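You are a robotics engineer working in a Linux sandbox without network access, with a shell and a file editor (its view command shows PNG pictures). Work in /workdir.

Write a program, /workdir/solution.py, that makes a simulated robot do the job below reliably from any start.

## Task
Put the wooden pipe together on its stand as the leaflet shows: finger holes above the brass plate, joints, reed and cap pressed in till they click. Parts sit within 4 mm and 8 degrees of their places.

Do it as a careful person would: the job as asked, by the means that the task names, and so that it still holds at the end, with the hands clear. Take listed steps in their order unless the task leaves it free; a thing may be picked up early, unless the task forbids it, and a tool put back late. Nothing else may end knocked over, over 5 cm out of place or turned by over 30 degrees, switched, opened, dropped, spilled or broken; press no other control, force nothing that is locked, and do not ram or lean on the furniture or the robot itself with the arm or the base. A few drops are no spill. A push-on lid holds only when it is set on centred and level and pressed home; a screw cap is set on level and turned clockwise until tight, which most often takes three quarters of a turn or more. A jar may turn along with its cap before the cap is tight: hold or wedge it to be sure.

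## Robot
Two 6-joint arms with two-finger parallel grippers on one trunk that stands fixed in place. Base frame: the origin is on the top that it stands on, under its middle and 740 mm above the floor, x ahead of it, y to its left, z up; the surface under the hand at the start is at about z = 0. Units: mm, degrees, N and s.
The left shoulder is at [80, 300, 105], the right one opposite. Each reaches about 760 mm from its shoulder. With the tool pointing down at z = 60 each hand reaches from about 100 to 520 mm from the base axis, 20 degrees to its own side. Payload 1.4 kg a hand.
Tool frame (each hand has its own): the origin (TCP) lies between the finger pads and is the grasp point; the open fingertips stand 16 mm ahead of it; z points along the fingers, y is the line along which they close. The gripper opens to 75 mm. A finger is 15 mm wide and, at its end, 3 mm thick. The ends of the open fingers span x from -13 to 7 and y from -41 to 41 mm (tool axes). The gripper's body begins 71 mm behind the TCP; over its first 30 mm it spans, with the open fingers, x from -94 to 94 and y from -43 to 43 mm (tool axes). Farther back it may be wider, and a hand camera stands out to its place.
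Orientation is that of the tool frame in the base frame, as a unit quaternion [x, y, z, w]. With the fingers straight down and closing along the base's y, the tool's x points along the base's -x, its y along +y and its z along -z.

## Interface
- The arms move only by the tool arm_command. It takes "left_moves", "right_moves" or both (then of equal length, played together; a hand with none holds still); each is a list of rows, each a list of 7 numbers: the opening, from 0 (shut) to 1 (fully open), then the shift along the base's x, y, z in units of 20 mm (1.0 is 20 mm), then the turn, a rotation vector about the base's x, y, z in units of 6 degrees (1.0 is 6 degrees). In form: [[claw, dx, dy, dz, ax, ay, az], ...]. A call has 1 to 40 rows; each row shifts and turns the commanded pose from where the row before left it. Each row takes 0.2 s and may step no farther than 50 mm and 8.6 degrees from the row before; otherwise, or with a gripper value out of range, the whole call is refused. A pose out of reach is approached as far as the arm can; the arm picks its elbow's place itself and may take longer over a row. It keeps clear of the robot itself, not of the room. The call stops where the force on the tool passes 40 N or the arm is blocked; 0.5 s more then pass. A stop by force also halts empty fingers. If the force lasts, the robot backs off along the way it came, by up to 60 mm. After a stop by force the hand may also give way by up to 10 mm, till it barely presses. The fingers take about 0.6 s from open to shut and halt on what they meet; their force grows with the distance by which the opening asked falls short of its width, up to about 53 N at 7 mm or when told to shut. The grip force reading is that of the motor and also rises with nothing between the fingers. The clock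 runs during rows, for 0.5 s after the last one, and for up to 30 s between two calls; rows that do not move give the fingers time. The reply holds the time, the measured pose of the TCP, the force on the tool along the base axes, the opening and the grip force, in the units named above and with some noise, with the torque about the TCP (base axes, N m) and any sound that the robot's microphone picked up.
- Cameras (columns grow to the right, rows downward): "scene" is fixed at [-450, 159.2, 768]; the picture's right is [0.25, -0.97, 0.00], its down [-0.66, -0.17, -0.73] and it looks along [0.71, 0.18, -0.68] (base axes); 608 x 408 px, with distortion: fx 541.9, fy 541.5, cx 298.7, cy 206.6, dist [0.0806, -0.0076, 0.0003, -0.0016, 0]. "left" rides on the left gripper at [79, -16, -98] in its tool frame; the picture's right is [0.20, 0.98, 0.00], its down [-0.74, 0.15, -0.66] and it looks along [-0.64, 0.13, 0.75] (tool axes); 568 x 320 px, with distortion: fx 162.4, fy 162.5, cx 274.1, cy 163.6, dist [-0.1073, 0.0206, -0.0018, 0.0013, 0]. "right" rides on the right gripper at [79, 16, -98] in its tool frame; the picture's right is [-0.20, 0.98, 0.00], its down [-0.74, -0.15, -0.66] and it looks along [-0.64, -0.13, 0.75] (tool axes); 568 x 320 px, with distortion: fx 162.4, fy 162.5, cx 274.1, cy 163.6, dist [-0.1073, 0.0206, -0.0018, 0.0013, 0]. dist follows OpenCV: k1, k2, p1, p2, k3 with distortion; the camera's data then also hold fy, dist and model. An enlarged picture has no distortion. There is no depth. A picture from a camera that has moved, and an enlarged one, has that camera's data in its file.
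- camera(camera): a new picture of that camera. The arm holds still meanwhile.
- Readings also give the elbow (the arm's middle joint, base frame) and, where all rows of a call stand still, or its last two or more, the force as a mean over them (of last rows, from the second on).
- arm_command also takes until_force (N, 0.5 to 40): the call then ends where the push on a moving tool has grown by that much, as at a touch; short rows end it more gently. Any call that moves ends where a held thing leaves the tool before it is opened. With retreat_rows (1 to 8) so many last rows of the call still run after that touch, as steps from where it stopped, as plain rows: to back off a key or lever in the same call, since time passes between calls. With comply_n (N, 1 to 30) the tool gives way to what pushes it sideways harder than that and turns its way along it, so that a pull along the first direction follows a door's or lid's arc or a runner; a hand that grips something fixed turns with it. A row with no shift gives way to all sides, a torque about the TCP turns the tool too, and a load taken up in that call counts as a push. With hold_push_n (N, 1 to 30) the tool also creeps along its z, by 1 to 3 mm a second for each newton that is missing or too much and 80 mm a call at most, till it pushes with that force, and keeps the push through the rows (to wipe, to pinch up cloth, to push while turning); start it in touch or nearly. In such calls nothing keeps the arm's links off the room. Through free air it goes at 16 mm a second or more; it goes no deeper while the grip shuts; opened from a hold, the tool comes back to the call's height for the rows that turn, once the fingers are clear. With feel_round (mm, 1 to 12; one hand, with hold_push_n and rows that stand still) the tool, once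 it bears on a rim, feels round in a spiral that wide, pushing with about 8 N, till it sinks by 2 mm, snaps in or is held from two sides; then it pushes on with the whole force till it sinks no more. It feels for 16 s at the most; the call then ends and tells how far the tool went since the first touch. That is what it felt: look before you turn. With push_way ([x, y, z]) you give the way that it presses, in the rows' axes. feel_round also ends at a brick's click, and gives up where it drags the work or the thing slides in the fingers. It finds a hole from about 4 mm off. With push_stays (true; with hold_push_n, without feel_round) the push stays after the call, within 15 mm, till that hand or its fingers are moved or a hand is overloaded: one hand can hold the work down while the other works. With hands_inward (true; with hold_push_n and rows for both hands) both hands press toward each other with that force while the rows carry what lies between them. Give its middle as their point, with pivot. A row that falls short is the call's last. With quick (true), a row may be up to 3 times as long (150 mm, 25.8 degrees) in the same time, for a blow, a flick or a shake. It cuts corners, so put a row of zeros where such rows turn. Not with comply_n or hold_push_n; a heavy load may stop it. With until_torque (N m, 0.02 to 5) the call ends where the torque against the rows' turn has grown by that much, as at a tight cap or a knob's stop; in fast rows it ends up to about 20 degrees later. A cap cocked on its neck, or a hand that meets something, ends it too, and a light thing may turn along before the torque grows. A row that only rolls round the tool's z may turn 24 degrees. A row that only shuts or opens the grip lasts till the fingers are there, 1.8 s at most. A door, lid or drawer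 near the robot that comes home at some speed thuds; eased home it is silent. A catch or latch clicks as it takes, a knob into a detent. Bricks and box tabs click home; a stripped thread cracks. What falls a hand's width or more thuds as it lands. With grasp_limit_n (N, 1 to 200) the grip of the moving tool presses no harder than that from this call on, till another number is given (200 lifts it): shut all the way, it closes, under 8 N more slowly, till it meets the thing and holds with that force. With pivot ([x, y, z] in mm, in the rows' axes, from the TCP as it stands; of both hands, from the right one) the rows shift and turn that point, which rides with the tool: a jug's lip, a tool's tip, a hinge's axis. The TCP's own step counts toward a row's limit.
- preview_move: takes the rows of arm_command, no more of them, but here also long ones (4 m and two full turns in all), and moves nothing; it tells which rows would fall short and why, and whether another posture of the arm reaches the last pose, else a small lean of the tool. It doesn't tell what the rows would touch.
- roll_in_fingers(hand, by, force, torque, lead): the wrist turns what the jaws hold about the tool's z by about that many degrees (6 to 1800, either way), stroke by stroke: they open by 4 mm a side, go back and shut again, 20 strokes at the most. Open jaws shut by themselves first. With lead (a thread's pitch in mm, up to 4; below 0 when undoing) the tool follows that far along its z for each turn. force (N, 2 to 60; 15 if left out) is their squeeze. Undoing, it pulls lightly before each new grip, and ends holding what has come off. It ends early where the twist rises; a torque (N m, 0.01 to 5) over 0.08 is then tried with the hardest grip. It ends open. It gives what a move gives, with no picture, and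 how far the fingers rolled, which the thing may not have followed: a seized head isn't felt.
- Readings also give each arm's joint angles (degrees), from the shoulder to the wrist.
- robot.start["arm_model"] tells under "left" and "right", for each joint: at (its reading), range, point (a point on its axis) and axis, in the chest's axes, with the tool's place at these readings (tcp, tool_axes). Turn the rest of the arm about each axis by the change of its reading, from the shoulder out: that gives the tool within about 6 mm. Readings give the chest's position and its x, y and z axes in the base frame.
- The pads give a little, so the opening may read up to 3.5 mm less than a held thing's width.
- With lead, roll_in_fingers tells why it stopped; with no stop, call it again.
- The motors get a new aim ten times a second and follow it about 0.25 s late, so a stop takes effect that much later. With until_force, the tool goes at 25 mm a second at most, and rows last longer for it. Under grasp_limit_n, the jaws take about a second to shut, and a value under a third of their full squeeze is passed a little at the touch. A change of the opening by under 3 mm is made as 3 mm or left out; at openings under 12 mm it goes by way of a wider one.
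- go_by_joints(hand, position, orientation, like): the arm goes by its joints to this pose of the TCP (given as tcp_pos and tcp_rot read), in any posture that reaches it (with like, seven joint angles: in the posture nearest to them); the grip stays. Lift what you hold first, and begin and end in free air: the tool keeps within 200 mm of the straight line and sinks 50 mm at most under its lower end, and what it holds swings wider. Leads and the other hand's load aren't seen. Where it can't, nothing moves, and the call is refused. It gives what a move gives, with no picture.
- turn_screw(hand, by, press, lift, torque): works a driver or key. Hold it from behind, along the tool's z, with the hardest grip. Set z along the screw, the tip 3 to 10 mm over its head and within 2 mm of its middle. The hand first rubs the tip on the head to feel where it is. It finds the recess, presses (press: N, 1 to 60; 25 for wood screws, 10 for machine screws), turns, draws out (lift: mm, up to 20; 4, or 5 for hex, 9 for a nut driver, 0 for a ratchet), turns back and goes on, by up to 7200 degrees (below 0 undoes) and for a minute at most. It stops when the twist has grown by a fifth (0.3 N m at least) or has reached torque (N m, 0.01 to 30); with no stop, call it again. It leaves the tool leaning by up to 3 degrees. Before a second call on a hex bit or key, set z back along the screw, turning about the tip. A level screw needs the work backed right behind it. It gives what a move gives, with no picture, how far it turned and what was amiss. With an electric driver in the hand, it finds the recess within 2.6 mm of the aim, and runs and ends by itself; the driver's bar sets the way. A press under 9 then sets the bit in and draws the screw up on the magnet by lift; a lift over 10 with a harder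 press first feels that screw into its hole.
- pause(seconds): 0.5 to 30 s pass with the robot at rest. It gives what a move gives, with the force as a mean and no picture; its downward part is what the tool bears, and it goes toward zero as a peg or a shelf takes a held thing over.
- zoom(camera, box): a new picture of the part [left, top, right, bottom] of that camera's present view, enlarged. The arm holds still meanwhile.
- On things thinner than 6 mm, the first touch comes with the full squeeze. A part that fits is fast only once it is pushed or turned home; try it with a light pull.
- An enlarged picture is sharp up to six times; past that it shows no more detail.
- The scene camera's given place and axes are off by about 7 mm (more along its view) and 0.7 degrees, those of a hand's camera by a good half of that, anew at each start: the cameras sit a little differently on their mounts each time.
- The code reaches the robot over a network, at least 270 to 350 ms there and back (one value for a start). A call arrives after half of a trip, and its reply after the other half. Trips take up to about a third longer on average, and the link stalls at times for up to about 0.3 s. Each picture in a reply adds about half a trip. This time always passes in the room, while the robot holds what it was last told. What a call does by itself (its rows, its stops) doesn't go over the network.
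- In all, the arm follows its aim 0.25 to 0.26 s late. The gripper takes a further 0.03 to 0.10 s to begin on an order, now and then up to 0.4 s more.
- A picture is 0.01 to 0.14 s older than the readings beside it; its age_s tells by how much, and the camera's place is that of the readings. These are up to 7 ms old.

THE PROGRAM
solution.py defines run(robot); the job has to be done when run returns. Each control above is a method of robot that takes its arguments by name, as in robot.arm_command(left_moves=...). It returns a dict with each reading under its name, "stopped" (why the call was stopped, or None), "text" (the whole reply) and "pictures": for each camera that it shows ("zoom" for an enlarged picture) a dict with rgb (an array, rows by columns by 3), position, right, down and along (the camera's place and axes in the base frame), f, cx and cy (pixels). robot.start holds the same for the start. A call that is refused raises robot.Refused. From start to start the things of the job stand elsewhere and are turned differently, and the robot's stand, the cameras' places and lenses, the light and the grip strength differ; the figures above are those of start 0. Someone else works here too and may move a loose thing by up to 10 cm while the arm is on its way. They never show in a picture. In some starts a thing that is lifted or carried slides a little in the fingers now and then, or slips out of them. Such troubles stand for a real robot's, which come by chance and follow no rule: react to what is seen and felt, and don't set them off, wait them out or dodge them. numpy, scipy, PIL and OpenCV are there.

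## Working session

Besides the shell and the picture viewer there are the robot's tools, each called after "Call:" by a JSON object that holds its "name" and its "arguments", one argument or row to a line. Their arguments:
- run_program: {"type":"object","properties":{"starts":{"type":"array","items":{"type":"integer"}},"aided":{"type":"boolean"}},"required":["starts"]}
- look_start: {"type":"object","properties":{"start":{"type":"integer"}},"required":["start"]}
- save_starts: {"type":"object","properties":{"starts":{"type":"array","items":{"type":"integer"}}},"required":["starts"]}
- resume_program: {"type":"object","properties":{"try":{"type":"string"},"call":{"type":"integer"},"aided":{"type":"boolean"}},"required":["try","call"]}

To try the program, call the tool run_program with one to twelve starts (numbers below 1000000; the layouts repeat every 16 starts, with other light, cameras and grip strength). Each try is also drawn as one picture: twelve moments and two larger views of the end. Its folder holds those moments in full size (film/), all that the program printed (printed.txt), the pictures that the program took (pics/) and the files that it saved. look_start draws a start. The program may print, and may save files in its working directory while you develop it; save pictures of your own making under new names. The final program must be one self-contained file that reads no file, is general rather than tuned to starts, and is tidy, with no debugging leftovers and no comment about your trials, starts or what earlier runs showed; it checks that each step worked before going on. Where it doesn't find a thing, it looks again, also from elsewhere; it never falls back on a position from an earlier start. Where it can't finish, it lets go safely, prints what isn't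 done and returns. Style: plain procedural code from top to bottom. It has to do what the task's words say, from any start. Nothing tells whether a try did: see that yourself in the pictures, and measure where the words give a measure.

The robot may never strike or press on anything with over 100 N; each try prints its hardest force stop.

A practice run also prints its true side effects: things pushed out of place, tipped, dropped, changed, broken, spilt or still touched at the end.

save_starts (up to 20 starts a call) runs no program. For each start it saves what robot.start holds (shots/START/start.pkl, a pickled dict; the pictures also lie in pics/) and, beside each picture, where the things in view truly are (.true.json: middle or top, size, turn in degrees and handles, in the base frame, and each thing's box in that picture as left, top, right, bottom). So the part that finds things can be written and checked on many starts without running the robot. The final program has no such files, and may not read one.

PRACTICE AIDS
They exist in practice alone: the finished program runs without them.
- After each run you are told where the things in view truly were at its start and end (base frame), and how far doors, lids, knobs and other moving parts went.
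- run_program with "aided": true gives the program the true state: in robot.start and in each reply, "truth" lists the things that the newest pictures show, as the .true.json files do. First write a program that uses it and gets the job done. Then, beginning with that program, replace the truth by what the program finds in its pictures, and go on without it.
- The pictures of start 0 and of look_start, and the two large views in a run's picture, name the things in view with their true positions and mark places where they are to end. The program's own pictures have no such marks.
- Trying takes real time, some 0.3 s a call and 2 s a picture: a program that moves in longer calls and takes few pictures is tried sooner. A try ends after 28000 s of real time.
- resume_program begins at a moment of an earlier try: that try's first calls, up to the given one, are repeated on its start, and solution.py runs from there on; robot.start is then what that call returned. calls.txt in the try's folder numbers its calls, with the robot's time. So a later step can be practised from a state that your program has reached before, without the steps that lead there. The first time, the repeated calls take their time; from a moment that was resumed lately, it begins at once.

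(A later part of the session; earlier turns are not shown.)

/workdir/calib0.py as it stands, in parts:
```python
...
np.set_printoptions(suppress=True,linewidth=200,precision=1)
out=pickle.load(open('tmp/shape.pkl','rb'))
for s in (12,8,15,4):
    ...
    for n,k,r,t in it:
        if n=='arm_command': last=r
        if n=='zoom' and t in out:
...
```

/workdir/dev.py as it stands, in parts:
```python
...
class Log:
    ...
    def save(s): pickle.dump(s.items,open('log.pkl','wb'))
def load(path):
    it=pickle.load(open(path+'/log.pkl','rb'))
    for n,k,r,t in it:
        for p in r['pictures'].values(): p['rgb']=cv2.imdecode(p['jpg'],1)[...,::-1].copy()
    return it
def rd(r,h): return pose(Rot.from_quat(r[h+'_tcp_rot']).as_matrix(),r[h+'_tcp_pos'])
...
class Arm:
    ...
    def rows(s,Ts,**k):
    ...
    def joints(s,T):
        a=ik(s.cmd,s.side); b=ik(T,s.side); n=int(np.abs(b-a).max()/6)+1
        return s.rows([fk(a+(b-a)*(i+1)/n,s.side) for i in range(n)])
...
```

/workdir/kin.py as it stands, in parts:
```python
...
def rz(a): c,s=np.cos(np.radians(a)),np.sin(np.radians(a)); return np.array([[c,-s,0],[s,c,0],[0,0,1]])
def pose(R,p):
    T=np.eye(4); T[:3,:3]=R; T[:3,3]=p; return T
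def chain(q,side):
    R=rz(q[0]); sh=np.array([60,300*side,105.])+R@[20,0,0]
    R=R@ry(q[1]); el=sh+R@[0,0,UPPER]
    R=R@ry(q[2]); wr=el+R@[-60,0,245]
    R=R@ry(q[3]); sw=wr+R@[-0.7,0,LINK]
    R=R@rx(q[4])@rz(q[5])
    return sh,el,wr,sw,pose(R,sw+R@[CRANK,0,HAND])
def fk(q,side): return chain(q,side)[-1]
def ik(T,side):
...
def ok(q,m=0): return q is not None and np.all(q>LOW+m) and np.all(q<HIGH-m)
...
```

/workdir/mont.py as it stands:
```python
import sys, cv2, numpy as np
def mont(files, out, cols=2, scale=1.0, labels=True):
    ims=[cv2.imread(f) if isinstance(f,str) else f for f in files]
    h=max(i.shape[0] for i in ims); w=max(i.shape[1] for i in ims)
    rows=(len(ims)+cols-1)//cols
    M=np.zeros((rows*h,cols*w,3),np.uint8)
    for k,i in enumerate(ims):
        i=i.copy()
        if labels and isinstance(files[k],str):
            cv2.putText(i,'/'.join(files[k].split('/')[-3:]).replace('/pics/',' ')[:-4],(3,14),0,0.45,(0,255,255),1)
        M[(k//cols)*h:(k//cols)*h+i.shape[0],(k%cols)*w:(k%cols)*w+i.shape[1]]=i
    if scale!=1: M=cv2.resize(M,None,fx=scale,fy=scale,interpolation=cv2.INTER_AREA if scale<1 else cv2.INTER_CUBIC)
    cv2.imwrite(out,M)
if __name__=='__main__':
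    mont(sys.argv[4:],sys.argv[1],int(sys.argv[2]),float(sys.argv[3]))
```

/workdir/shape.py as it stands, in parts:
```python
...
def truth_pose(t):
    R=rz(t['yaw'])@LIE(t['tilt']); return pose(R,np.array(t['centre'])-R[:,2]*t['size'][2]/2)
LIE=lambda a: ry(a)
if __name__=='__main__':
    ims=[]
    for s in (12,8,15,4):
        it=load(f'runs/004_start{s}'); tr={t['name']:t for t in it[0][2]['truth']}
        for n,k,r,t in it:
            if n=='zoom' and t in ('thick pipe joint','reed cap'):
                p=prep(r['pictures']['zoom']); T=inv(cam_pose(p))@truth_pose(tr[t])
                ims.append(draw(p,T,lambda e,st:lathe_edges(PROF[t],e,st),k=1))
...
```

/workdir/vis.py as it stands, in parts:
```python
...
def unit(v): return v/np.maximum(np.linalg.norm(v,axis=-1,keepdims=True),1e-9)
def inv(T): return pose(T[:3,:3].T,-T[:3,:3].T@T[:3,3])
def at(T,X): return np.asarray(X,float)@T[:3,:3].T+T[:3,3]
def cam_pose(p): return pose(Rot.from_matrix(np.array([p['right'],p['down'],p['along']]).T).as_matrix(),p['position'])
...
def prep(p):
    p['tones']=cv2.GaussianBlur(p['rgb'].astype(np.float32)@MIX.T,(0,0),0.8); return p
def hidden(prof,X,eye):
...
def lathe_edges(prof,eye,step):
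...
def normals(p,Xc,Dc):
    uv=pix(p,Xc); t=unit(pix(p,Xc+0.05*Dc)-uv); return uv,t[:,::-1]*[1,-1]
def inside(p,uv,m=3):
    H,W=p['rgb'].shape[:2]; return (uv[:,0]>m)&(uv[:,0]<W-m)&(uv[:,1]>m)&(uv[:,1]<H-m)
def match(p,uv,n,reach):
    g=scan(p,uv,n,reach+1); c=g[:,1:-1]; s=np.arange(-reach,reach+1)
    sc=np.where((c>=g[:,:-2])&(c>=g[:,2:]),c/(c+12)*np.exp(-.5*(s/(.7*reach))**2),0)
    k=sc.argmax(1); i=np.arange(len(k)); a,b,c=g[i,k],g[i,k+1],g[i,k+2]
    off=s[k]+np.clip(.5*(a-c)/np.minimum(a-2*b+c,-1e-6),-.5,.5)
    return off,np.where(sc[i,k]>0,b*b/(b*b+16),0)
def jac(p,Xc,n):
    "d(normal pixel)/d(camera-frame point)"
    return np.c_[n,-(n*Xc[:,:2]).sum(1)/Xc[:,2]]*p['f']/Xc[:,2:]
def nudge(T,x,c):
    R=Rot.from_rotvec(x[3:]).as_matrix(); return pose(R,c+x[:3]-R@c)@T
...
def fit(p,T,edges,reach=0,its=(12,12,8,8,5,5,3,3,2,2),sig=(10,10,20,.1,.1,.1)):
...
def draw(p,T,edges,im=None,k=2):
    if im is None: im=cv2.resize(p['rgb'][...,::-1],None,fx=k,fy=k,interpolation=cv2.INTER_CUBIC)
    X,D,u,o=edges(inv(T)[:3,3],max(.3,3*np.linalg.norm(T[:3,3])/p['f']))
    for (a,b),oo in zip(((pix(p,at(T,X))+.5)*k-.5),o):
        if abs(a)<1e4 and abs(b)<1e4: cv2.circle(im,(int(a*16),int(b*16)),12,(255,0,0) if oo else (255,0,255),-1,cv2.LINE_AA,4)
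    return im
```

View /workdir/tmp/a.png

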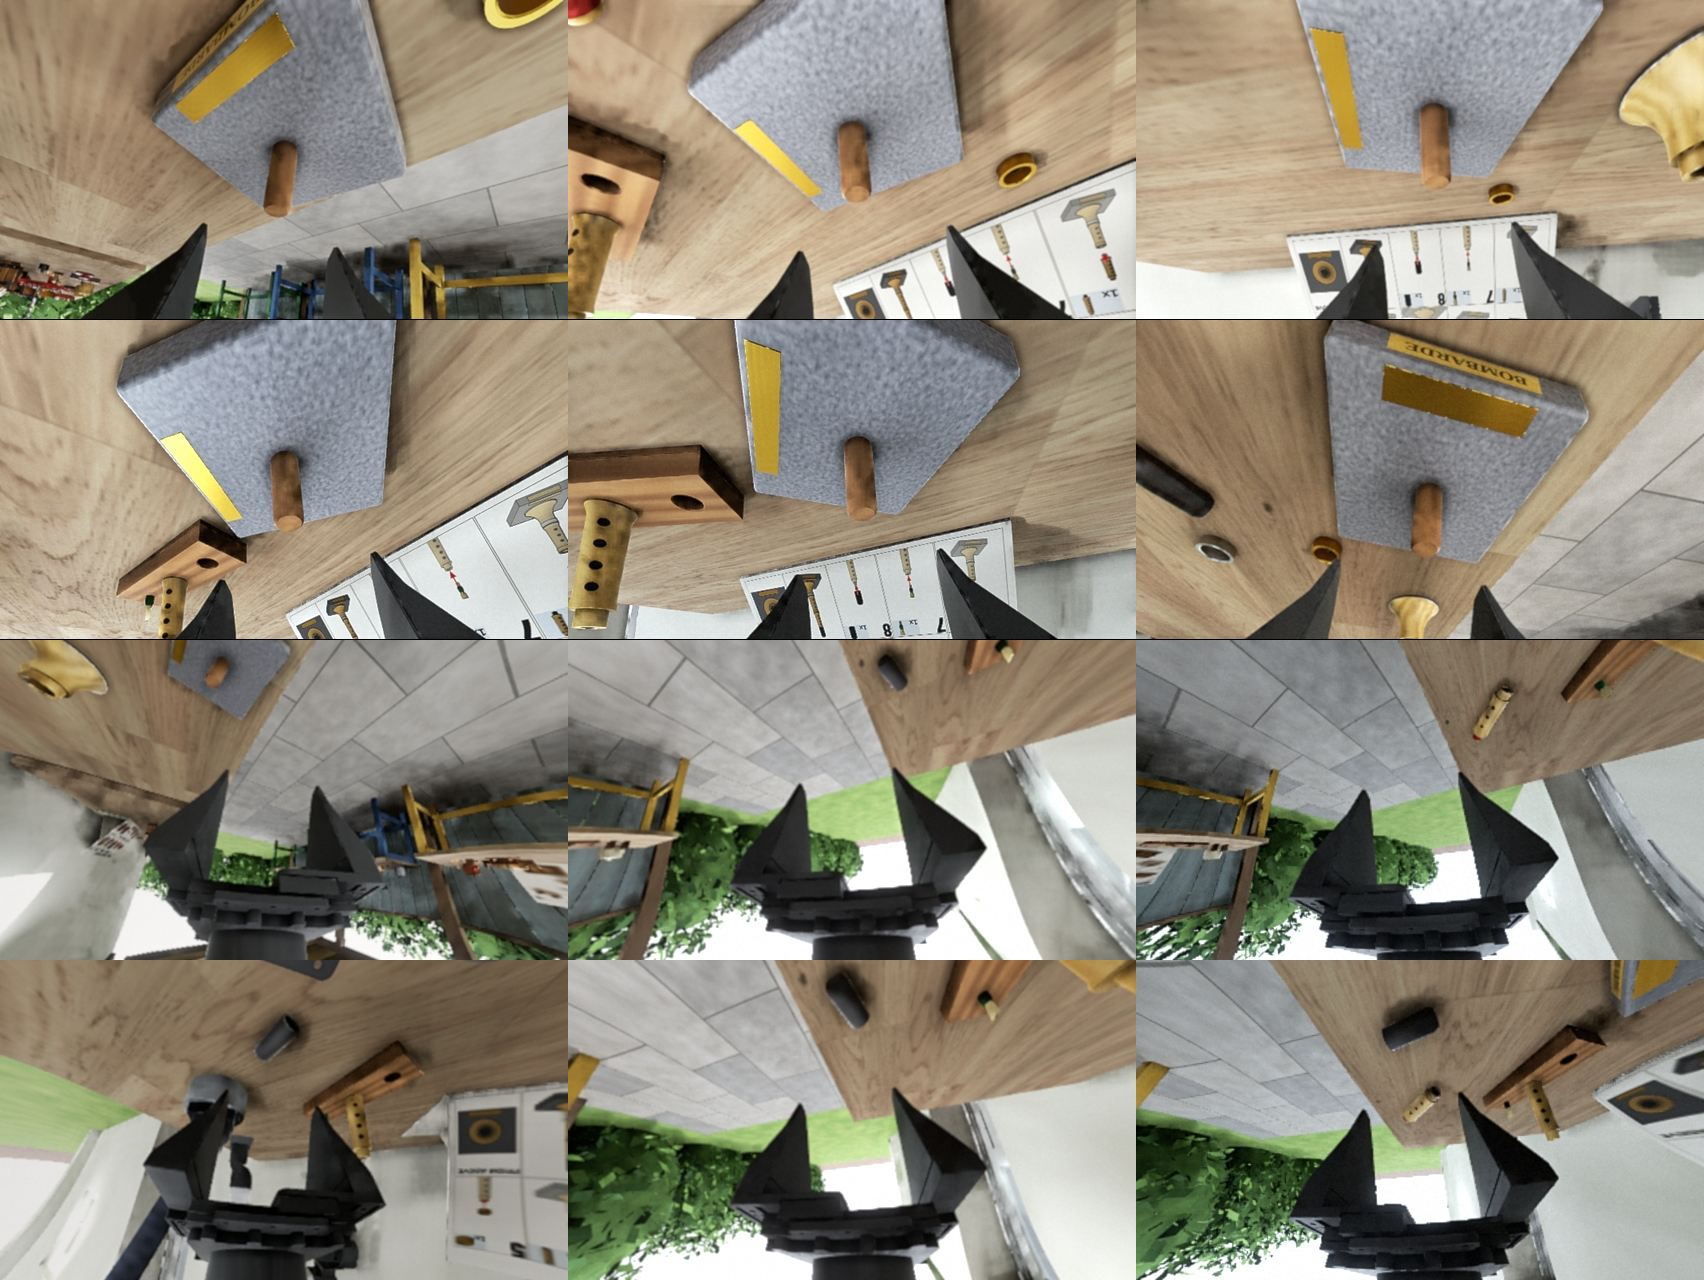

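```bash
cd /workdir; cat > solution.py <<'EOF'
import sys; sys.path.insert(0,'/workdir')
import numpy as np, time
from dev import *
def run(robot):
    R=Log(robot); tr={t['name']:t for t in robot.start['truth']}
    h='left' if tr['pipe stand']['centre'][1]>0 else 'right'
    A=Arm(R,h); s=A.side; lf=tr['leaflet']; n=rz(lf['yaw'])[:,1]; n*=np.sign(n@(np.array(tr['pipe stand']['centre'])-lf['centre']))
    rng=np.random.default_rng(int(abs(lf['centre'][0])))
    st=np.array(tr['pipe stand']['centre'])
    def clear(q):
        sh,el,wr,sw,T=chain(q,s)
        cam=T[:3,:3]@[79,0,-98]+T[:3,3]
        return ok(q,2) and T[2,3]>135 and cam[2]>140 and all((P-lf['centre'])@n>170 for P in (T[:3,3],sw,cam)) and np.hypot(cam[0]-60,cam[1]-300*s)>90 and np.hypot(*cam[:2])>170 and np.hypot(*T[:2,3])>170 and q[1]>-45
    A.rows([pose(A.cmd[:3,:3],np.r_[A.cmd[:2,3],145])])
    done=0
    for k in range(200000):
        q=rng.uniform([-100,-45,40,0,-60,-110],[100,60,150,85,60,110])
        if not clear(q): continue
        T=fk(q,s); d=T[:3,:3].T@(st-T[:3,3])-[79,-16*s,-98]; d=np.array([[.2*s,.98,0],[-.74,.15*s,-.66],[-.64,.13*s,.75]])@d
        if not(d[2]>100 and abs(d[0]/d[2])<.9 and -.75<d[1]/d[2]<-.2): continue
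        a=ik(A.cmd,s)
        if done and not all(clear(a+(q-a)*u) for u in np.linspace(0,1,12)): continue
        r=A.joints(T)
        if any('out of reach' in x for x in r): A.cmd=rd(r,h)
        R.tag='pose'; R.zoom(camera=h,box=[84,0,484,200])
        if done==0:
            for c in (1,.66,.33,0,1):
                A.claw=c; A.rows([A.cmd]*4); R.tag='fingers'; R.zoom(camera=h,box=[194,120,354,210])
        if done%8==3:
            for sg in (1,-1):
                A.rows([fk(q+sg*np.array([2,1,-1,1,3,5]),s),T]); R.tag='hyst'; R.zoom(camera=h,box=[84,0,484,200])
        done+=1
        if done>=44: break
    R.save()
EOF
```

```text
(no output)
```

Call:
{"name": "run_program", "arguments": {
  "starts": [8,4,3,0,6,1,7,10,14,2,9,13],
  "aided": true
}}

```text
start 8: the program ran to its end; ended at 250 s after 125 calls; force stops 0; side effects: none; picture: runs/005_start8/film.png
truly, at the start (base frame, mm): pipe stand middle [299.0, -243.0, 34.0], turned 28.0 degrees; pipe bell middle [201.0, -113.0, 32.0], turned -172.0 degrees; wide ferrule middle [148.0, -184.0, 6.0], turned 116.0 degrees; narrow ferrule middle [355.0, -99.0, 6.0], turned -47.0 degrees; thick pipe joint middle [197.0, -354.0, 15.0], turned 101.0 degrees; slim pipe joint middle [379.0, -453.0, 61.0], turned -78.0 degrees; cane reed middle [422.0, -493.0, 33.0], turned -43.0 degrees; reed cap middle [313.0, -575.0, 12.0], turned 156.0 degrees; joint rack middle [379.0, -453.0, 12.0], turned -43.0 degrees; leaflet middle [560.0, -63.0, 133.0], turned -44.0 degrees
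truly, at the end (base frame, mm): pipe stand middle [299.0, -243.0, 34.0], turned 28.0 degrees; pipe bell middle [201.0, -113.0, 32.0], turned -172.0 degrees; wide ferrule middle [148.0, -184.0, 6.0], turned 116.0 degrees; narrow ferrule middle [355.0, -99.0, 6.0], turned -47.0 degrees; thick pipe joint middle [197.0, -354.0, 15.0], turned 101.0 degrees; slim pipe joint middle [379.0, -453.0, 61.0], turned -78.0 degrees; cane reed middle [422.0, -493.0, 33.0], turned -43.0 degrees; reed cap middle [313.0, -575.0, 12.0], turned 156.0 degrees; leaflet middle [560.0, -63.0, 133.0], turned -44.0 degrees; joint rack middle [379.0, -453.0, 12.0], turned -43.0 degrees
STOP stopped in row 14 (right hand): the arm was blocked (forearm on the robot's body); the commanded pose is now the measured one

start 4: the program ran to its end; ended at 244 s after 123 calls; force stops 0; side effects: none; picture: runs/005_start4/film.png
truly, at the start (base frame, mm): pipe stand middle [260.0, 452.0, 34.0], turned -48.0 degrees; pipe bell middle [394.0, 618.0, 32.0], turned -116.0 degrees; wide ferrule middle [495.0, 403.0, 6.0], turned 13.0 degrees; narrow ferrule middle [391.0, 466.0, 6.0], turned 112.0 degrees; thick pipe joint middle [302.0, 248.0, 15.0], turned 131.0 degrees; slim pipe joint middle [156.0, 201.0, 61.0], turned -134.0 degrees; cane reed middle [147.0, 144.0, 33.0], turned -99.0 degrees; reed cap middle [423.0, 351.0, 12.0], turned 85.0 degrees; joint rack middle [156.0, 201.0, 12.0], turned -99.0 degrees; leaflet middle [540.0, 73.0, 133.0], turned -125.0 degrees
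truly, at the end (base frame, mm): pipe stand middle [260.0, 452.0, 34.0], turned -48.0 degrees; pipe bell middle [394.0, 618.0, 32.0], turned -116.0 degrees; wide ferrule middle [495.0, 403.0, 6.0], turned 13.0 degrees; narrow ferrule middle [391.0, 466.0, 6.0], turned 112.0 degrees; thick pipe joint middle [302.0, 248.0, 15.0], turned 131.0 degrees; slim pipe joint middle [156.0, 201.0, 61.0], turned -134.0 degrees; cane reed middle [147.0, 144.0, 33.0], turned -99.0 degrees; reed cap middle [423.0, 351.0, 12.0], turned 85.0 degrees; joint rack middle [156.0, 201.0, 12.0], turned -99.0 degrees; leaflet middle [540.0, 73.0, 133.0], turned -125.0 degrees

start 3: the program ran to its end; ended at 238 s after 124 calls; force stops 0; side effects: none; picture: runs/005_start3/film.png
truly, at the start (base frame, mm): pipe stand middle [228.0, -342.0, 34.0], turned 116.0 degrees; pipe bell middle [317.0, -223.0, 32.0], turned 18.0 degrees; wide ferrule middle [65.0, -137.0, 6.0], turned -154.0 degrees; narrow ferrule middle [71.0, 48.0, 6.0], turned -19.0 degrees; thick pipe joint middle [372.0, -577.0, 15.0], turned -137.0 degrees; slim pipe joint middle [448.0, -406.0, 61.0], turned -43.0 degrees; cane reed middle [506.0, -414.0, 33.0], turned -8.0 degrees; reed cap middle [204.0, -181.0, 12.0], turned 30.0 degrees; leaflet middle [415.0, -14.0, 133.0], turned -34.0 degrees; joint rack middle [448.0, -406.0, 12.0], turned -8.0 degrees
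truly, at the end (base frame, mm): pipe stand middle [228.0, -342.0, 34.0], turned 116.0 degrees; pipe bell middle [317.0, -223.0, 32.0], turned 18.0 degrees; narrow ferrule middle [71.0, 48.0, 6.0], turned -19.0 degrees; thick pipe joint middle [372.0, -577.0, 15.0], turned -137.0 degrees; slim pipe joint middle [448.0, -406.0, 61.0], turned -43.0 degrees; cane reed middle [506.0, -414.0, 33.0], turned -8.0 degrees; reed cap middle [204.0, -181.0, 12.0], turned 30.0 degrees; leaflet middle [415.0, -14.0, 133.0], turned -34.0 degrees; joint rack middle [448.0, -406.0, 12.0], turned -8.0 degrees

start 0: the program ran to its end; ended at 255 s after 123 calls; force stops 0; side effects: none; picture: runs/005_start0/film.png
truly, at the start (base frame, mm): pipe stand middle [430.0, 289.0, 34.0], turned 40.0 degrees; pipe bell middle [302.0, 468.0, 32.0], turned -152.0 degrees; wide ferrule middle [255.0, 394.0, 6.0], turned -4.0 degrees; narrow ferrule middle [210.0, 272.0, 6.0], turned 60.0 degrees; thick pipe joint middle [327.0, 345.0, 15.0], turned -47.0 degrees; slim pipe joint middle [88.0, 158.0, 61.0], turned 173.0 degrees; cane reed middle [37.0, 131.0, 33.0], turned -152.0 degrees; reed cap middle [310.0, 110.0, 12.0], turned -37.0 degrees; leaflet middle [549.0, 69.0, 133.0], turned -137.0 degrees; joint rack middle [88.0, 158.0, 12.0], turned -152.0 degrees
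truly, at the end (base frame, mm): pipe stand middle [430.0, 289.0, 34.0], turned 40.0 degrees; pipe bell middle [302.0, 468.0, 32.0], turned -152.0 degrees; wide ferrule middle [255.0, 394.0, 6.0], turned -4.0 degrees; narrow ferrule middle [210.0, 272.0, 6.0], turned 60.0 degrees; thick pipe joint middle [327.0, 345.0, 15.0], turned -47.0 degrees; slim pipe joint middle [88.0, 158.0, 61.0], turned 173.0 degrees; cane reed middle [37.0, 131.0, 33.0], turned -152.0 degrees; reed cap middle [310.0, 110.0, 12.0], turned -37.0 degrees; joint rack middle [88.0, 158.0, 12.0], turned -152.0 degrees; leaflet middle [549.0, 69.0, 133.0], turned -137.0 degrees

start 6: the program ran to its end; ended at 266 s after 123 calls; force stops 0; side effects: none; picture: runs/005_start6/film.png
truly, at the start (base frame, mm): pipe stand middle [494.0, -307.0, 34.0], turned 127.0 degrees; pipe bell middle [354.0, -213.0, 32.0], turned 79.0 degrees; wide ferrule middle [138.0, -196.0, 6.0], turned -155.0 degrees; narrow ferrule middle [140.0, -397.0, 6.0], turned -71.0 degrees; thick pipe joint middle [290.0, -64.0, 15.0], turned 61.0 degrees; slim pipe joint middle [375.0, -498.0, 61.0], turned -73.0 degrees; cane reed middle [420.0, -534.0, 33.0], turned -38.0 degrees; reed cap middle [254.0, -294.0, 12.0], turned 126.0 degrees; joint rack middle [375.0, -498.0, 12.0], turned -38.0 degrees; leaflet middle [542.0, -70.0, 133.0], turned -47.0 degrees
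truly, at the end (base frame, mm): pipe stand middle [494.0, -307.0, 34.0], turned 127.0 degrees; pipe bell middle [354.0, -213.0, 32.0], turned 79.0 degrees; wide ferrule middle [138.0, -196.0, 6.0], turned -155.0 degrees; narrow ferrule middle [140.0, -397.0, 6.0], turned -71.0 degrees; thick pipe joint middle [290.0, -64.0, 15.0], turned 61.0 degrees; slim pipe joint middle [375.0, -498.0, 61.0], turned -73.0 degrees; cane reed middle [420.0, -534.0, 33.0], turned -38.0 degrees; reed cap middle [254.0, -294.0, 12.0], turned 126.0 degrees; leaflet middle [542.0, -70.0, 133.0], turned -47.0 degrees; joint rack middle [375.0, -498.0, 12.0], turned -38.0 degrees

start 1: the program ran to its end; ended at 282 s after 127 calls; force stops 0; side effects: none; picture: runs/005_start1/film.png
truly, at the start (base frame, mm): pipe stand middle [402.0, 575.0, 34.0], turned 90.0 degrees; pipe bell middle [368.0, 230.0, 32.0], turned -168.0 degrees; wide ferrule middle [572.0, 417.0, 6.0], turned 179.0 degrees; narrow ferrule middle [145.0, 347.0, 6.0], turned -37.0 degrees; thick pipe joint middle [236.0, 436.0, 15.0], turned 35.0 degrees; slim pipe joint middle [138.0, 113.0, 61.0], turned -147.0 degrees; reed cap middle [237.0, 293.0, 12.0], turned -134.0 degrees; leaflet middle [524.0, 63.0, 133.0], turned -138.0 degrees; joint rack middle [138.0, 113.0, 12.0], turned -112.0 degrees
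truly, at the end (base frame, mm): pipe stand middle [402.0, 575.0, 34.0], turned 90.0 degrees; pipe bell middle [368.0, 230.0, 32.0], turned -168.0 degrees; wide ferrule middle [572.0, 417.0, 6.0], turned 179.0 degrees; narrow ferrule middle [145.0, 347.0, 6.0], turned -37.0 degrees; thick pipe joint middle [236.0, 436.0, 15.0], turned 35.0 degrees; slim pipe joint middle [138.0, 113.0, 61.0], turned -147.0 degrees; reed cap middle [237.0, 293.0, 12.0], turned -134.0 degrees; joint rack middle [138.0, 113.0, 12.0], turned -112.0 degrees; leaflet middle [524.0, 63.0, 133.0], turned -138.0 degrees

start 7: the program ran to its end; ended at 253 s after 123 calls; force stops 0; side effects: none; picture: runs/005_start7/film.png
truly, at the start (base frame, mm): pipe stand middle [344.0, -194.0, 34.0], turned 119.0 degrees; pipe bell middle [287.0, -377.0, 32.0], turned -31.0 degrees; wide ferrule middle [134.0, -80.0, 6.0], turned -75.0 degrees; narrow ferrule middle [341.0, -525.0, 6.0], turned -126.0 degrees; thick pipe joint middle [189.0, -473.0, 15.0], turned 93.0 degrees; slim pipe joint middle [490.0, -494.0, 61.0], turned -93.0 degrees; cane reed middle [521.0, -543.0, 33.0], turned -58.0 degrees; reed cap middle [218.0, -261.0, 12.0], turned -92.0 degrees; joint rack middle [490.0, -494.0, 12.0], turned -58.0 degrees; leaflet middle [515.0, -68.0, 133.0], turned -46.0 degrees
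truly, at the end (base frame, mm): pipe stand middle [344.0, -194.0, 34.0], turned 119.0 degrees; pipe bell middle [287.0, -377.0, 32.0], turned -31.0 degrees; wide ferrule middle [134.0, -80.0, 6.0], turned -75.0 degrees; narrow ferrule middle [341.0, -525.0, 6.0], turned -126.0 degrees; thick pipe joint middle [189.0, -473.0, 15.0], turned 93.0 degrees; slim pipe joint middle [490.0, -494.0, 61.0], turned -93.0 degrees; cane reed middle [521.0, -543.0, 33.0], turned -58.0 degrees; reed cap middle [218.0, -261.0, 12.0], turned -92.0 degrees; leaflet middle [515.0, -68.0, 133.0], turned -46.0 degrees

start 10: the program ran to its end; ended at 251 s after 124 calls; force stops 0; side effects: none; picture: runs/005_start10/film.png
truly, at the start (base frame, mm): pipe stand middle [416.0, -286.0, 34.0], turned 42.0 degrees; pipe bell middle [217.0, -183.0, 32.0], turned -12.0 degrees; wide ferrule middle [86.0, -117.0, 6.0], turned 56.0 degrees; narrow ferrule middle [208.0, -341.0, 6.0], turned -37.0 degrees; thick pipe joint middle [465.0, -659.0, 15.0], turned -20.0 degrees; slim pipe joint middle [497.0, -456.0, 61.0], turned -72.0 degrees; cane reed middle [543.0, -491.0, 33.0], turned -37.0 degrees; reed cap middle [362.0, -466.0, 12.0], turned -137.0 degrees; joint rack middle [497.0, -456.0, 12.0], turned -37.0 degrees; leaflet middle [534.0, -92.0, 133.0], turned -47.0 degrees
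truly, at the end (base frame, mm): pipe stand middle [416.0, -286.0, 34.0], turned 42.0 degrees; pipe bell middle [217.0, -183.0, 32.0], turned -12.0 degrees; wide ferrule middle [86.0, -117.0, 6.0], turned 56.0 degrees; narrow ferrule middle [208.0, -341.0, 6.0], turned -37.0 degrees; thick pipe joint middle [465.0, -659.0, 15.0], turned -20.0 degrees; slim pipe joint middle [497.0, -456.0, 61.0], turned -72.0 degrees; cane reed middle [543.0, -491.0, 33.0], turned -37.0 degrees; reed cap middle [362.0, -466.0, 12.0], turned -137.0 degrees; joint rack middle [497.0, -456.0, 12.0], turned -37.0 degrees; leaflet middle [534.0, -92.0, 133.0], turned -47.0 degrees

start 14: the program ran to its end; ended at 235 s after 124 calls; force stops 0; side effects: none; picture: runs/005_start14/film.png
truly, at the start (base frame, mm): pipe stand middle [277.0, -123.0, 34.0], turned 94.0 degrees; pipe bell middle [94.0, -68.0, 32.0], turned -125.0 degrees; wide ferrule middle [251.0, -316.0, 6.0], turned -153.0 degrees; narrow ferrule middle [141.0, -241.0, 6.0], turned 40.0 degrees; thick pipe joint middle [371.0, -267.0, 15.0], turned 102.0 degrees; slim pipe joint middle [266.0, -487.0, 61.0], turned -96.0 degrees; cane reed middle [295.0, -537.0, 33.0], turned -61.0 degrees; reed cap middle [194.0, -222.0, 12.0], turned 139.0 degrees; joint rack middle [266.0, -487.0, 12.0], turned -61.0 degrees; leaflet middle [476.0, -16.0, 133.0], turned -46.0 degrees
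truly, at the end (base frame, mm): pipe stand middle [277.0, -123.0, 34.0], turned 94.0 degrees; pipe bell middle [94.0, -68.0, 32.0], turned -125.0 degrees; wide ferrule middle [251.0, -316.0, 6.0], turned -153.0 degrees; narrow ferrule middle [141.0, -241.0, 6.0], turned 40.0 degrees; thick pipe joint middle [371.0, -267.0, 15.0], turned 102.0 degrees; slim pipe joint middle [266.0, -487.0, 61.0], turned -96.0 degrees; reed cap middle [194.0, -222.0, 12.0], turned 139.0 degrees; leaflet middle [476.0, -16.0, 133.0], turned -46.0 degrees; joint rack middle [266.0, -487.0, 12.0], turned -61.0 degrees

start 2: the program ran to its end; ended at 246 s after 123 calls; force stops 0; side effects: none; picture: runs/005_start2/film.png
truly, at the start (base frame, mm): pipe stand middle [388.0, 554.0, 34.0], turned 116.0 degrees; pipe bell middle [550.0, 459.0, 32.0], turned -20.0 degrees; wide ferrule middle [571.0, 596.0, 6.0], turned -138.0 degrees; narrow ferrule middle [312.0, 202.0, 6.0], turned -99.0 degrees; thick pipe joint middle [290.0, 420.0, 15.0], turned -110.0 degrees; slim pipe joint middle [135.0, 110.0, 61.0], turned -179.0 degrees; reed cap middle [223.0, 392.0, 12.0], turned -126.0 degrees; leaflet middle [453.0, 61.0, 133.0], turned -124.0 degrees; joint rack middle [135.0, 110.0, 12.0], turned -144.0 degrees
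truly, at the end (base frame, mm): pipe stand middle [388.0, 554.0, 34.0], turned 116.0 degrees; pipe bell middle [550.0, 459.0, 32.0], turned -20.0 degrees; wide ferrule middle [571.0, 596.0, 6.0], turned -138.0 degrees; narrow ferrule middle [312.0, 202.0, 6.0], turned -99.0 degrees; thick pipe joint middle [290.0, 420.0, 15.0], turned -110.0 degrees; slim pipe joint middle [135.0, 110.0, 61.0], turned -179.0 degrees; reed cap middle [223.0, 392.0, 12.0], turned -126.0 degrees; leaflet middle [453.0, 61.0, 133.0], turned -124.0 degrees; joint rack middle [135.0, 110.0, 12.0], turned -144.0 degrees

start 9: the program ran to its end; ended at 280 s after 126 calls; force stops 0; side effects: none; picture: runs/005_start9/film.png
truly, at the start (base frame, mm): pipe stand middle [277.0, -254.0, 34.0], turned 155.0 degrees; pipe bell middle [202.0, -112.0, 32.0], turned -83.0 degrees; wide ferrule middle [137.0, -226.0, 6.0], turned 33.0 degrees; narrow ferrule middle [76.0, -82.0, 6.0], turned -136.0 degrees; thick pipe joint middle [336.0, -591.0, 15.0], turned -140.0 degrees; slim pipe joint middle [496.0, -382.0, 61.0], turned -110.0 degrees; cane reed middle [511.0, -438.0, 33.0], turned -75.0 degrees; joint rack middle [496.0, -382.0, 12.0], turned -75.0 degrees; leaflet middle [500.0, -123.0, 133.0], turned -47.0 degrees
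truly, at the end (base frame, mm): pipe stand middle [277.0, -254.0, 34.0], turned 155.0 degrees; pipe bell middle [202.0, -112.0, 32.0], turned -83.0 degrees; wide ferrule middle [137.0, -226.0, 6.0], turned 33.0 degrees; narrow ferrule middle [76.0, -82.0, 6.0], turned -136.0 degrees; thick pipe joint middle [336.0, -591.0, 15.0], turned -140.0 degrees; slim pipe joint middle [496.0, -382.0, 61.0], turned -110.0 degrees; cane reed middle [511.0, -438.0, 33.0], turned -75.0 degrees; reed cap middle [19.0, -128.0, 12.0], turned -39.0 degrees; leaflet middle [500.0, -123.0, 133.0], turned -47.0 degrees; joint rack middle [496.0, -382.0, 12.0], turned -75.0 degrees

start 13: the program ran to its end; ended at 226 s after 125 calls; force stops 0; side effects: none; picture: runs/005_start13/film.png
truly, at the start (base frame, mm): pipe stand middle [239.0, -344.0, 34.0], turned -33.0 degrees; pipe bell middle [148.0, -59.0, 32.0], turned 134.0 degrees; wide ferrule middle [172.0, -143.0, 6.0], turned 162.0 degrees; narrow ferrule middle [132.0, -419.0, 6.0], turned 96.0 degrees; thick pipe joint middle [395.0, -313.0, 15.0], turned -12.0 degrees; slim pipe joint middle [531.0, -512.0, 61.0], turned -90.0 degrees; cane reed middle [564.0, -560.0, 33.0], turned -55.0 degrees; reed cap middle [386.0, -612.0, 12.0], turned 38.0 degrees; leaflet middle [470.0, -91.0, 133.0], turned -54.0 degrees; joint rack middle [531.0, -512.0, 12.0], turned -55.0 degrees
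truly, at the end (base frame, mm): pipe stand middle [239.0, -344.0, 34.0], turned -33.0 degrees; pipe bell middle [148.0, -59.0, 32.0], turned 134.0 degrees; wide ferrule middle [172.0, -143.0, 6.0], turned 162.0 degrees; narrow ferrule middle [132.0, -419.0, 6.0], turned 96.0 degrees; thick pipe joint middle [395.0, -313.0, 15.0], turned -12.0 degrees; slim pipe joint middle [531.0, -512.0, 61.0], turned -90.0 degrees; cane reed middle [564.0, -560.0, 33.0], turned -55.0 degrees; reed cap middle [386.0, -612.0, 12.0], turned 38.0 degrees; joint rack middle [531.0, -512.0, 12.0], turned -55.0 degrees; leaflet middle [470.0, -91.0, 133.0], turned -54.0 degrees
```

```bash
cd /workdir; df -h . | tail -1; du -sh runs
```

```text
/dev/vda        252G  2.0G   80G   3% /
429M	runs
```

```bash
cd /workdir; cat >> vis.py <<'EOF'

from scipy.spatial import ConvexHull
def lathe(prof): return {'profile':np.array(prof,float)}
def hull(pts):
    H=ConvexHull(np.array(pts,float)); E=[]
    for i,(tri,nb) in enumerate(zip(H.simplices,H.neighbors)):
        for k,j in enumerate(nb):
            if j>i and H.equations[i,:3]@H.equations[j,:3]<.9999: E.append(np.r_[H.points[np.delete(tri,k)].ravel(),H.equations[i],H.equations[j]])
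    return {'planes':H.equations,'ridges':np.array(E)}
def slab(x,y,z,b):
    return hull([(i*(x/2-u),j*(y/2-v),h) for i in(1,-1) for j in(1,-1) for u,v,h in((b,b,0),(0,b,b),(b,0,b),(0,b,z-b),(b,0,z-b),(b,b,z))])
def line(pts,normal): return {'line':np.array(pts,float),'normal':np.array(normal,float)}
def along(A,B,step):
    n=np.maximum(1,(np.linalg.norm(B-A,axis=1)/step).astype(int)); i=np.repeat(np.arange(len(n)),n); t=(np.arange(n.sum())-np.repeat(np.cumsum(n)-n,n)+.5)/n[i]
    return A[i]+(B-A)[i]*t[:,None],unit(B-A)[i],i
def solid_edges(S,eye,step):
    if 'profile' in S:
        X,D,u,o=lathe_edges(S['profile'],eye,step); return X,D,o
    if 'line' in S:
        L=S['line']; X,D,i=along(L[:-1],L[1:],step); v=unit(eye-X)@S['normal']>.2; return X[v],D[v],np.zeros(v.sum(),bool)
    E=S['ridges']; fa,fb=E[:,6:9]@eye+E[:,9]>0,E[:,10:13]@eye+E[:,13]>0
    k=(fa^fb)|(fa&fb&((E[:,6:9]*E[:,10:13]).sum(1)<.5)); E=E[k]
    X,D,i=along(E[:,:3],E[:,3:6],step); return X,D,(fa^fb)[k][i]
def solid_hides(S,X,eye,grow=0):
    if 'profile' in S: return hidden(S['profile'],X,eye)
    if 'line' in S: return np.zeros(len(X),bool)
    P=S['planes']; d=unit(eye-X); a=X@P[:,:3].T+P[:,3]-grow; b=d@P[:,:3].T; t=-a/np.where(np.abs(b)<1e-9,1e-9,b)
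    lo=np.where(b<0,t,-1e9).max(1); hi=np.where(b>=0,t,1e9).min(1)
    return (hi>np.maximum(lo,0)+.7)&(lo<np.linalg.norm(eye-X,axis=1))
def edges(model,eye,step):
    out=[]
    for S in model:
        X,D,o=solid_edges(S,eye,step); v=np.ones(len(X),bool)
        for O in model:
            if O is not S: v&=~solid_hides(O,X,eye)
        out.append((X[v],D[v],np.zeros(v.sum()),o[v]))
    return [np.concatenate(a) for a in zip(*out)]
def rect(x,y0,y1,z): return line([(-x,y0,z),(x,y0,z),(x,y1,z),(-x,y1,z),(-x,y0,z)],[0,0,1])
def stand_model(H=20,b=2,px=35,y0=-57,y1=-43,pr=8,top=68,pb=2,W=120):
    return [slab(W,W,H,b),rect(px,y0,y1,H+.5),lathe([(0,H),(pr,H),(pr,top-pb),(pr-pb,top),(0,top)])]
def circle(c,r,n=16): a=np.linspace(0,2*np.pi,n+1); return np.c_[c[0]+r*np.cos(a),c[1]+r*np.sin(a),c[2]+0*a]
def rack_model(b=1.5,hx=-58,hr=10,H=24,L=170,W=56): return [slab(L,W,H,b),line(circle((hx,0,H),hr),[0,0,1])]
EOF
cat > shape3.py <<'EOF'
from shape import *
np.set_printoptions(suppress=True,linewidth=200,precision=2)
def refine_params(make,par,V,free,n=9):
    par=dict(par); m=len(free)
    for itn in range(n):
        A=np.zeros((m+6*len(V),)*2); b=np.zeros(len(A)); cs=[]; r=5 if itn<3 else 3 if itn<6 else 2
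        M0=make(**par); M1=[make(**{**par,k:par[k]+.2}) for k in free]
        from scipy.spatial import cKDTree
        for j,v in enumerate(V):
            p,T=v[:2]; eye=inv(T)[:3,3]; X,D,u,o=edges(M0,eye,1.); Xc=at(T,X); uv,nn=normals(p,Xc,D@T[:3,:3].T); k=inside(p,uv); X,Xc,uv,nn=X[k],Xc[k],uv[k],nn[k]
            off,w=match(p,uv,nn,r); J=jac(p,Xc,nn); c=Xc.mean(0); cs.append(c); v[2]=float(np.mean(w*(np.abs(off)<1))); w=w/(1+(off/(r/4))**2)
            F=np.zeros((len(X),len(A))); F[:,m+6*j:m+6*j+6]=np.c_[J,np.cross(Xc-c,J)]
            for a,M in enumerate(M1):
                X1=edges(M,eye,1.)[0]; d,i=cKDTree(X1).query(X); F[:,a]=np.where(d<.8,(((X1[i]-X)@T[:3,:3].T)*J).sum(1)/.2,0).clip(-4,4)
            A+=F.T@(F*w[:,None]); b+=F.T@(w*off)
        x=np.linalg.solve(A+np.diag(np.r_[np.full(m,10.),np.tile([.1,.1,.1,100,100,100],len(V))]),b)
        for a,k in enumerate(free): par[k]+=float(x[a])
        for j,v in enumerate(V): v[1]=nudge(v[1],x[m+6*j:m+6*j+6],cs[j])
    return par
if __name__=='__main__':
    V=[]; W=[]
    for s in (12,8,15,4):
        it=load(f'runs/004_start{s}'); tr={t['name']:t for t in it[0][2]['truth']}
        for n,k,r,t in it:
            if n=='zoom' and t in('pipe stand','slim pipe joint'):
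                p=prep(r['pictures']['zoom']); T=inv(cam_pose(p))@truth_pose(tr[t if 'stand' in t else 'joint rack']); M=stand_model() if 'stand' in t else rack_model()
                (V if 'stand' in t else W).append([p,*fit(p,T,lambda e,st:edges(M,e,st),60)])
    par=refine_params(stand_model,dict(H=20,b=2,px=35,y0=-57,y1=-43,pr=8,top=68,pb=2),V,['H','b','px','y0','y1','pr','top','pb']); print(par,[v[2] for v in V])
    ims=[draw(v[0],v[1],lambda e,st:edges(stand_model(**par),e,st),k=1.5) for v in V[3:7]]
    par=refine_params(rack_model,dict(b=1.5,hx=-58,hr=10,H=24,L=170),W,['b','hx','hr','H','L']); print(par,[v[2] for v in W])
    ims+=[draw(v[0],v[1],lambda e,st:edges(rack_model(**par),e,st),k=1.5) for v in W[:2]]
    mont(ims,'tmp/a.png',2)
EOF
time python3 shape3.py
```

```text
{'H': 22.819216831117622, 'b': 1.8829812019913088, 'px': 34.9191526341222, 'y0': -56.91161468037193, 'y1': -44.086000309879516, 'pr': 8.264234796586296, 'top': 70.18738630490475, 'pb': 1.9933820342066146} [0.8729129433631897, 0.8277502655982971, 0.7632746696472168, 0.8731248378753662, 0.8142141699790955, 0.87360680103302, 0.8639857172966003, 0.8176409602165222]
{'b': 0.989166329957331, 'hx': -57.7289062837192, 'hr': 9.509668071670651, 'H': 24.05760424219357, 'L': 168.7904533651788} [0.6242732405662537, 0.6913607120513916, 0.592644989490509, 0.6694977283477783, 0.7037612199783325, 0.8026971220970154, 0.6104062795639038, 0.36591649055480957]
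real	0m5.444s
user	0m7.798s
sys	0m0.200s
```

View /workdir/tmp/a.png

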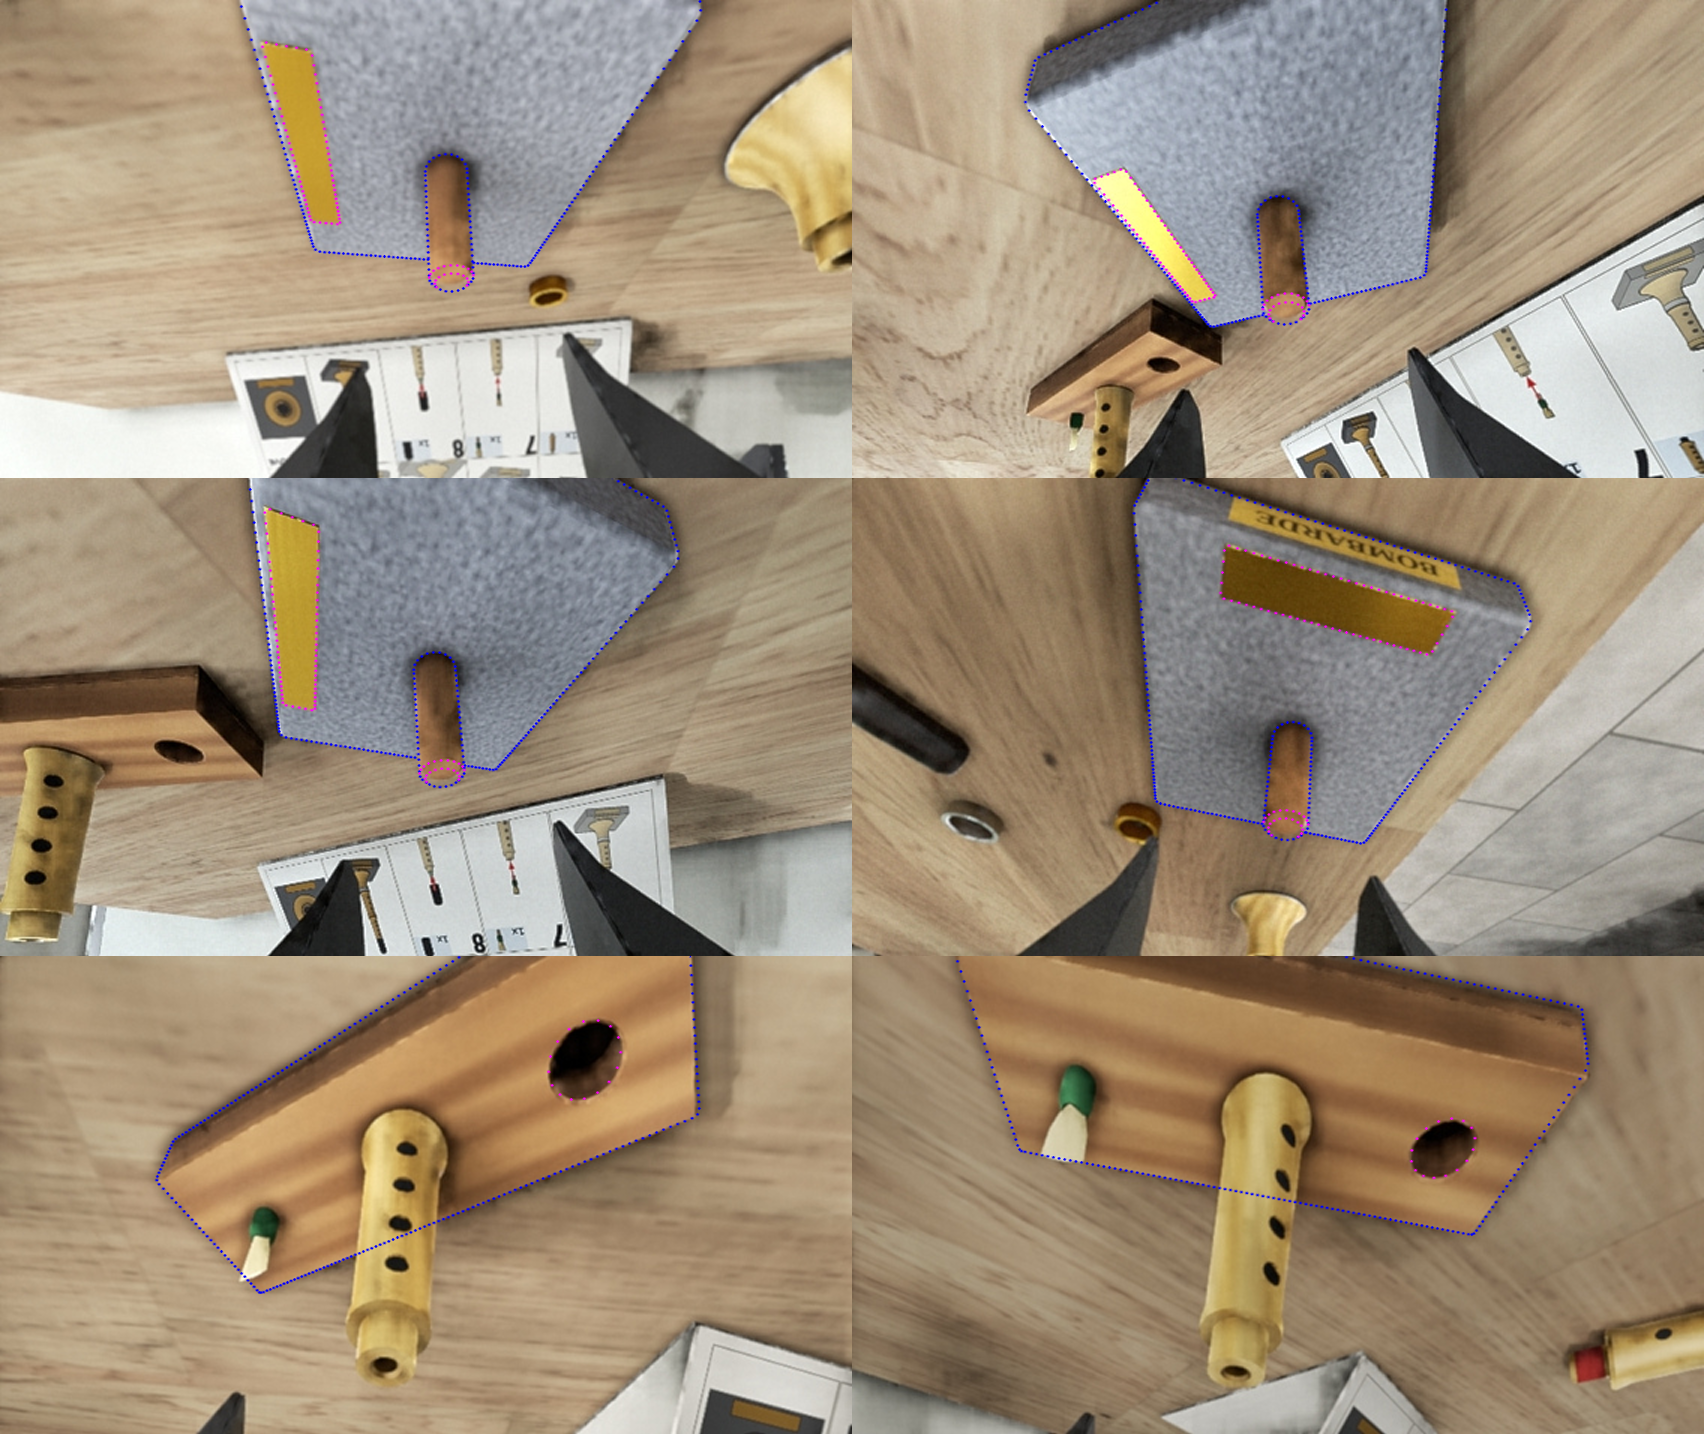

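```bash
cd /workdir; cat > calib1.py <<'EOF'
from shape import *
from multiprocessing import Pool
cv2.setNumThreads(1)
out=pickle.load(open('tmp/shape.pkl','rb'))
MOD={k:[lathe(v[0])] for k,v in out.items() if 'thick' not in k}
MOD['pipe stand']=stand_model(H=22,b=1.9,y0=-57,y1=-44,pr=8.2,top=69); MOD['joint rack']=rack_model(b=1,hr=9.5)
def work(s):
    it=load(f'runs/005_start{s}'); tr={t['name']:t for t in it[0][2]['truth']}
    h='left' if tr['pipe stand']['centre'][1]>0 else 'right'; side=1 if h=='left' else -1
    P={n:truth_pose(tr[n]) for n in MOD if n in tr}
    def E(eye,step):
        o=[]
        for n,T in P.items():
            X,D,u,oo=edges(MOD[n],at(inv(T),eye),1.5); o.append((at(T,X),D@T[:3,:3].T,u,oo))
        return [np.concatenate(a) for a in zip(*o)]
    res=[]
    for n,k,r,t in it:
        if n=='arm_command': last=r
        if n=='zoom' and t in('pose','hyst'):
            p=prep(r['pictures']['zoom']); C=cam_pose(p)
            try:
                T,sc=fit(p,inv(C),E,35,its=(10,10,8,6,4,3,2,2),sig=(10,10,10,.05,.05,.05))
            except Exception as e: continue
            res.append(dict(q=ik(rd(last,h),side),T=rd(last,h),C=C,W=inv(T),sc=sc,tag=t,side=side))
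            if len(res) in (5,): cv2.imwrite(f'tmp/c{s}.png',draw(p,T,E,k=1))
    return s,res
if __name__=='__main__':
    with Pool(2) as pool: R=dict(pool.map(work,[8,4,3,0,6,1,7,10,14,2,9,13]))
    pickle.dump(R,open('tmp/poses.pkl','wb'))
    for s in R: print(s,np.round(np.percentile([r['sc'] for r in R[s]],[5,25,50,75]),2))
    mont([f'tmp/c{s}.png' for s in (8,4,3,0,6,1)],'tmp/a.png',3)
EOF
time OMP_NUM_THREADS=1 OPENBLAS_NUM_THREADS=1 python3 calib1.py
```

```text
8 [0.21 0.24 0.43 0.65]
4 [0.28 0.38 0.63 0.69]
3 [0.61 0.66 0.7  0.75]
0 [0.25 0.29 0.41 0.51]
6 [0.41 0.56 0.68 0.72]
1 [0.23 0.32 0.47 0.66]
7 [0.27 0.49 0.61 0.72]
10 [0.26 0.31 0.63 0.74]
14 [0.25 0.41 0.6  0.73]
2 [0.31 0.41 0.64 0.71]
9 [0.35 0.46 0.64 0.75]
13 [0.5  0.62 0.75 0.8 ]
real	0m57.305s
user	1m39.837s
sys	0m7.096s
```

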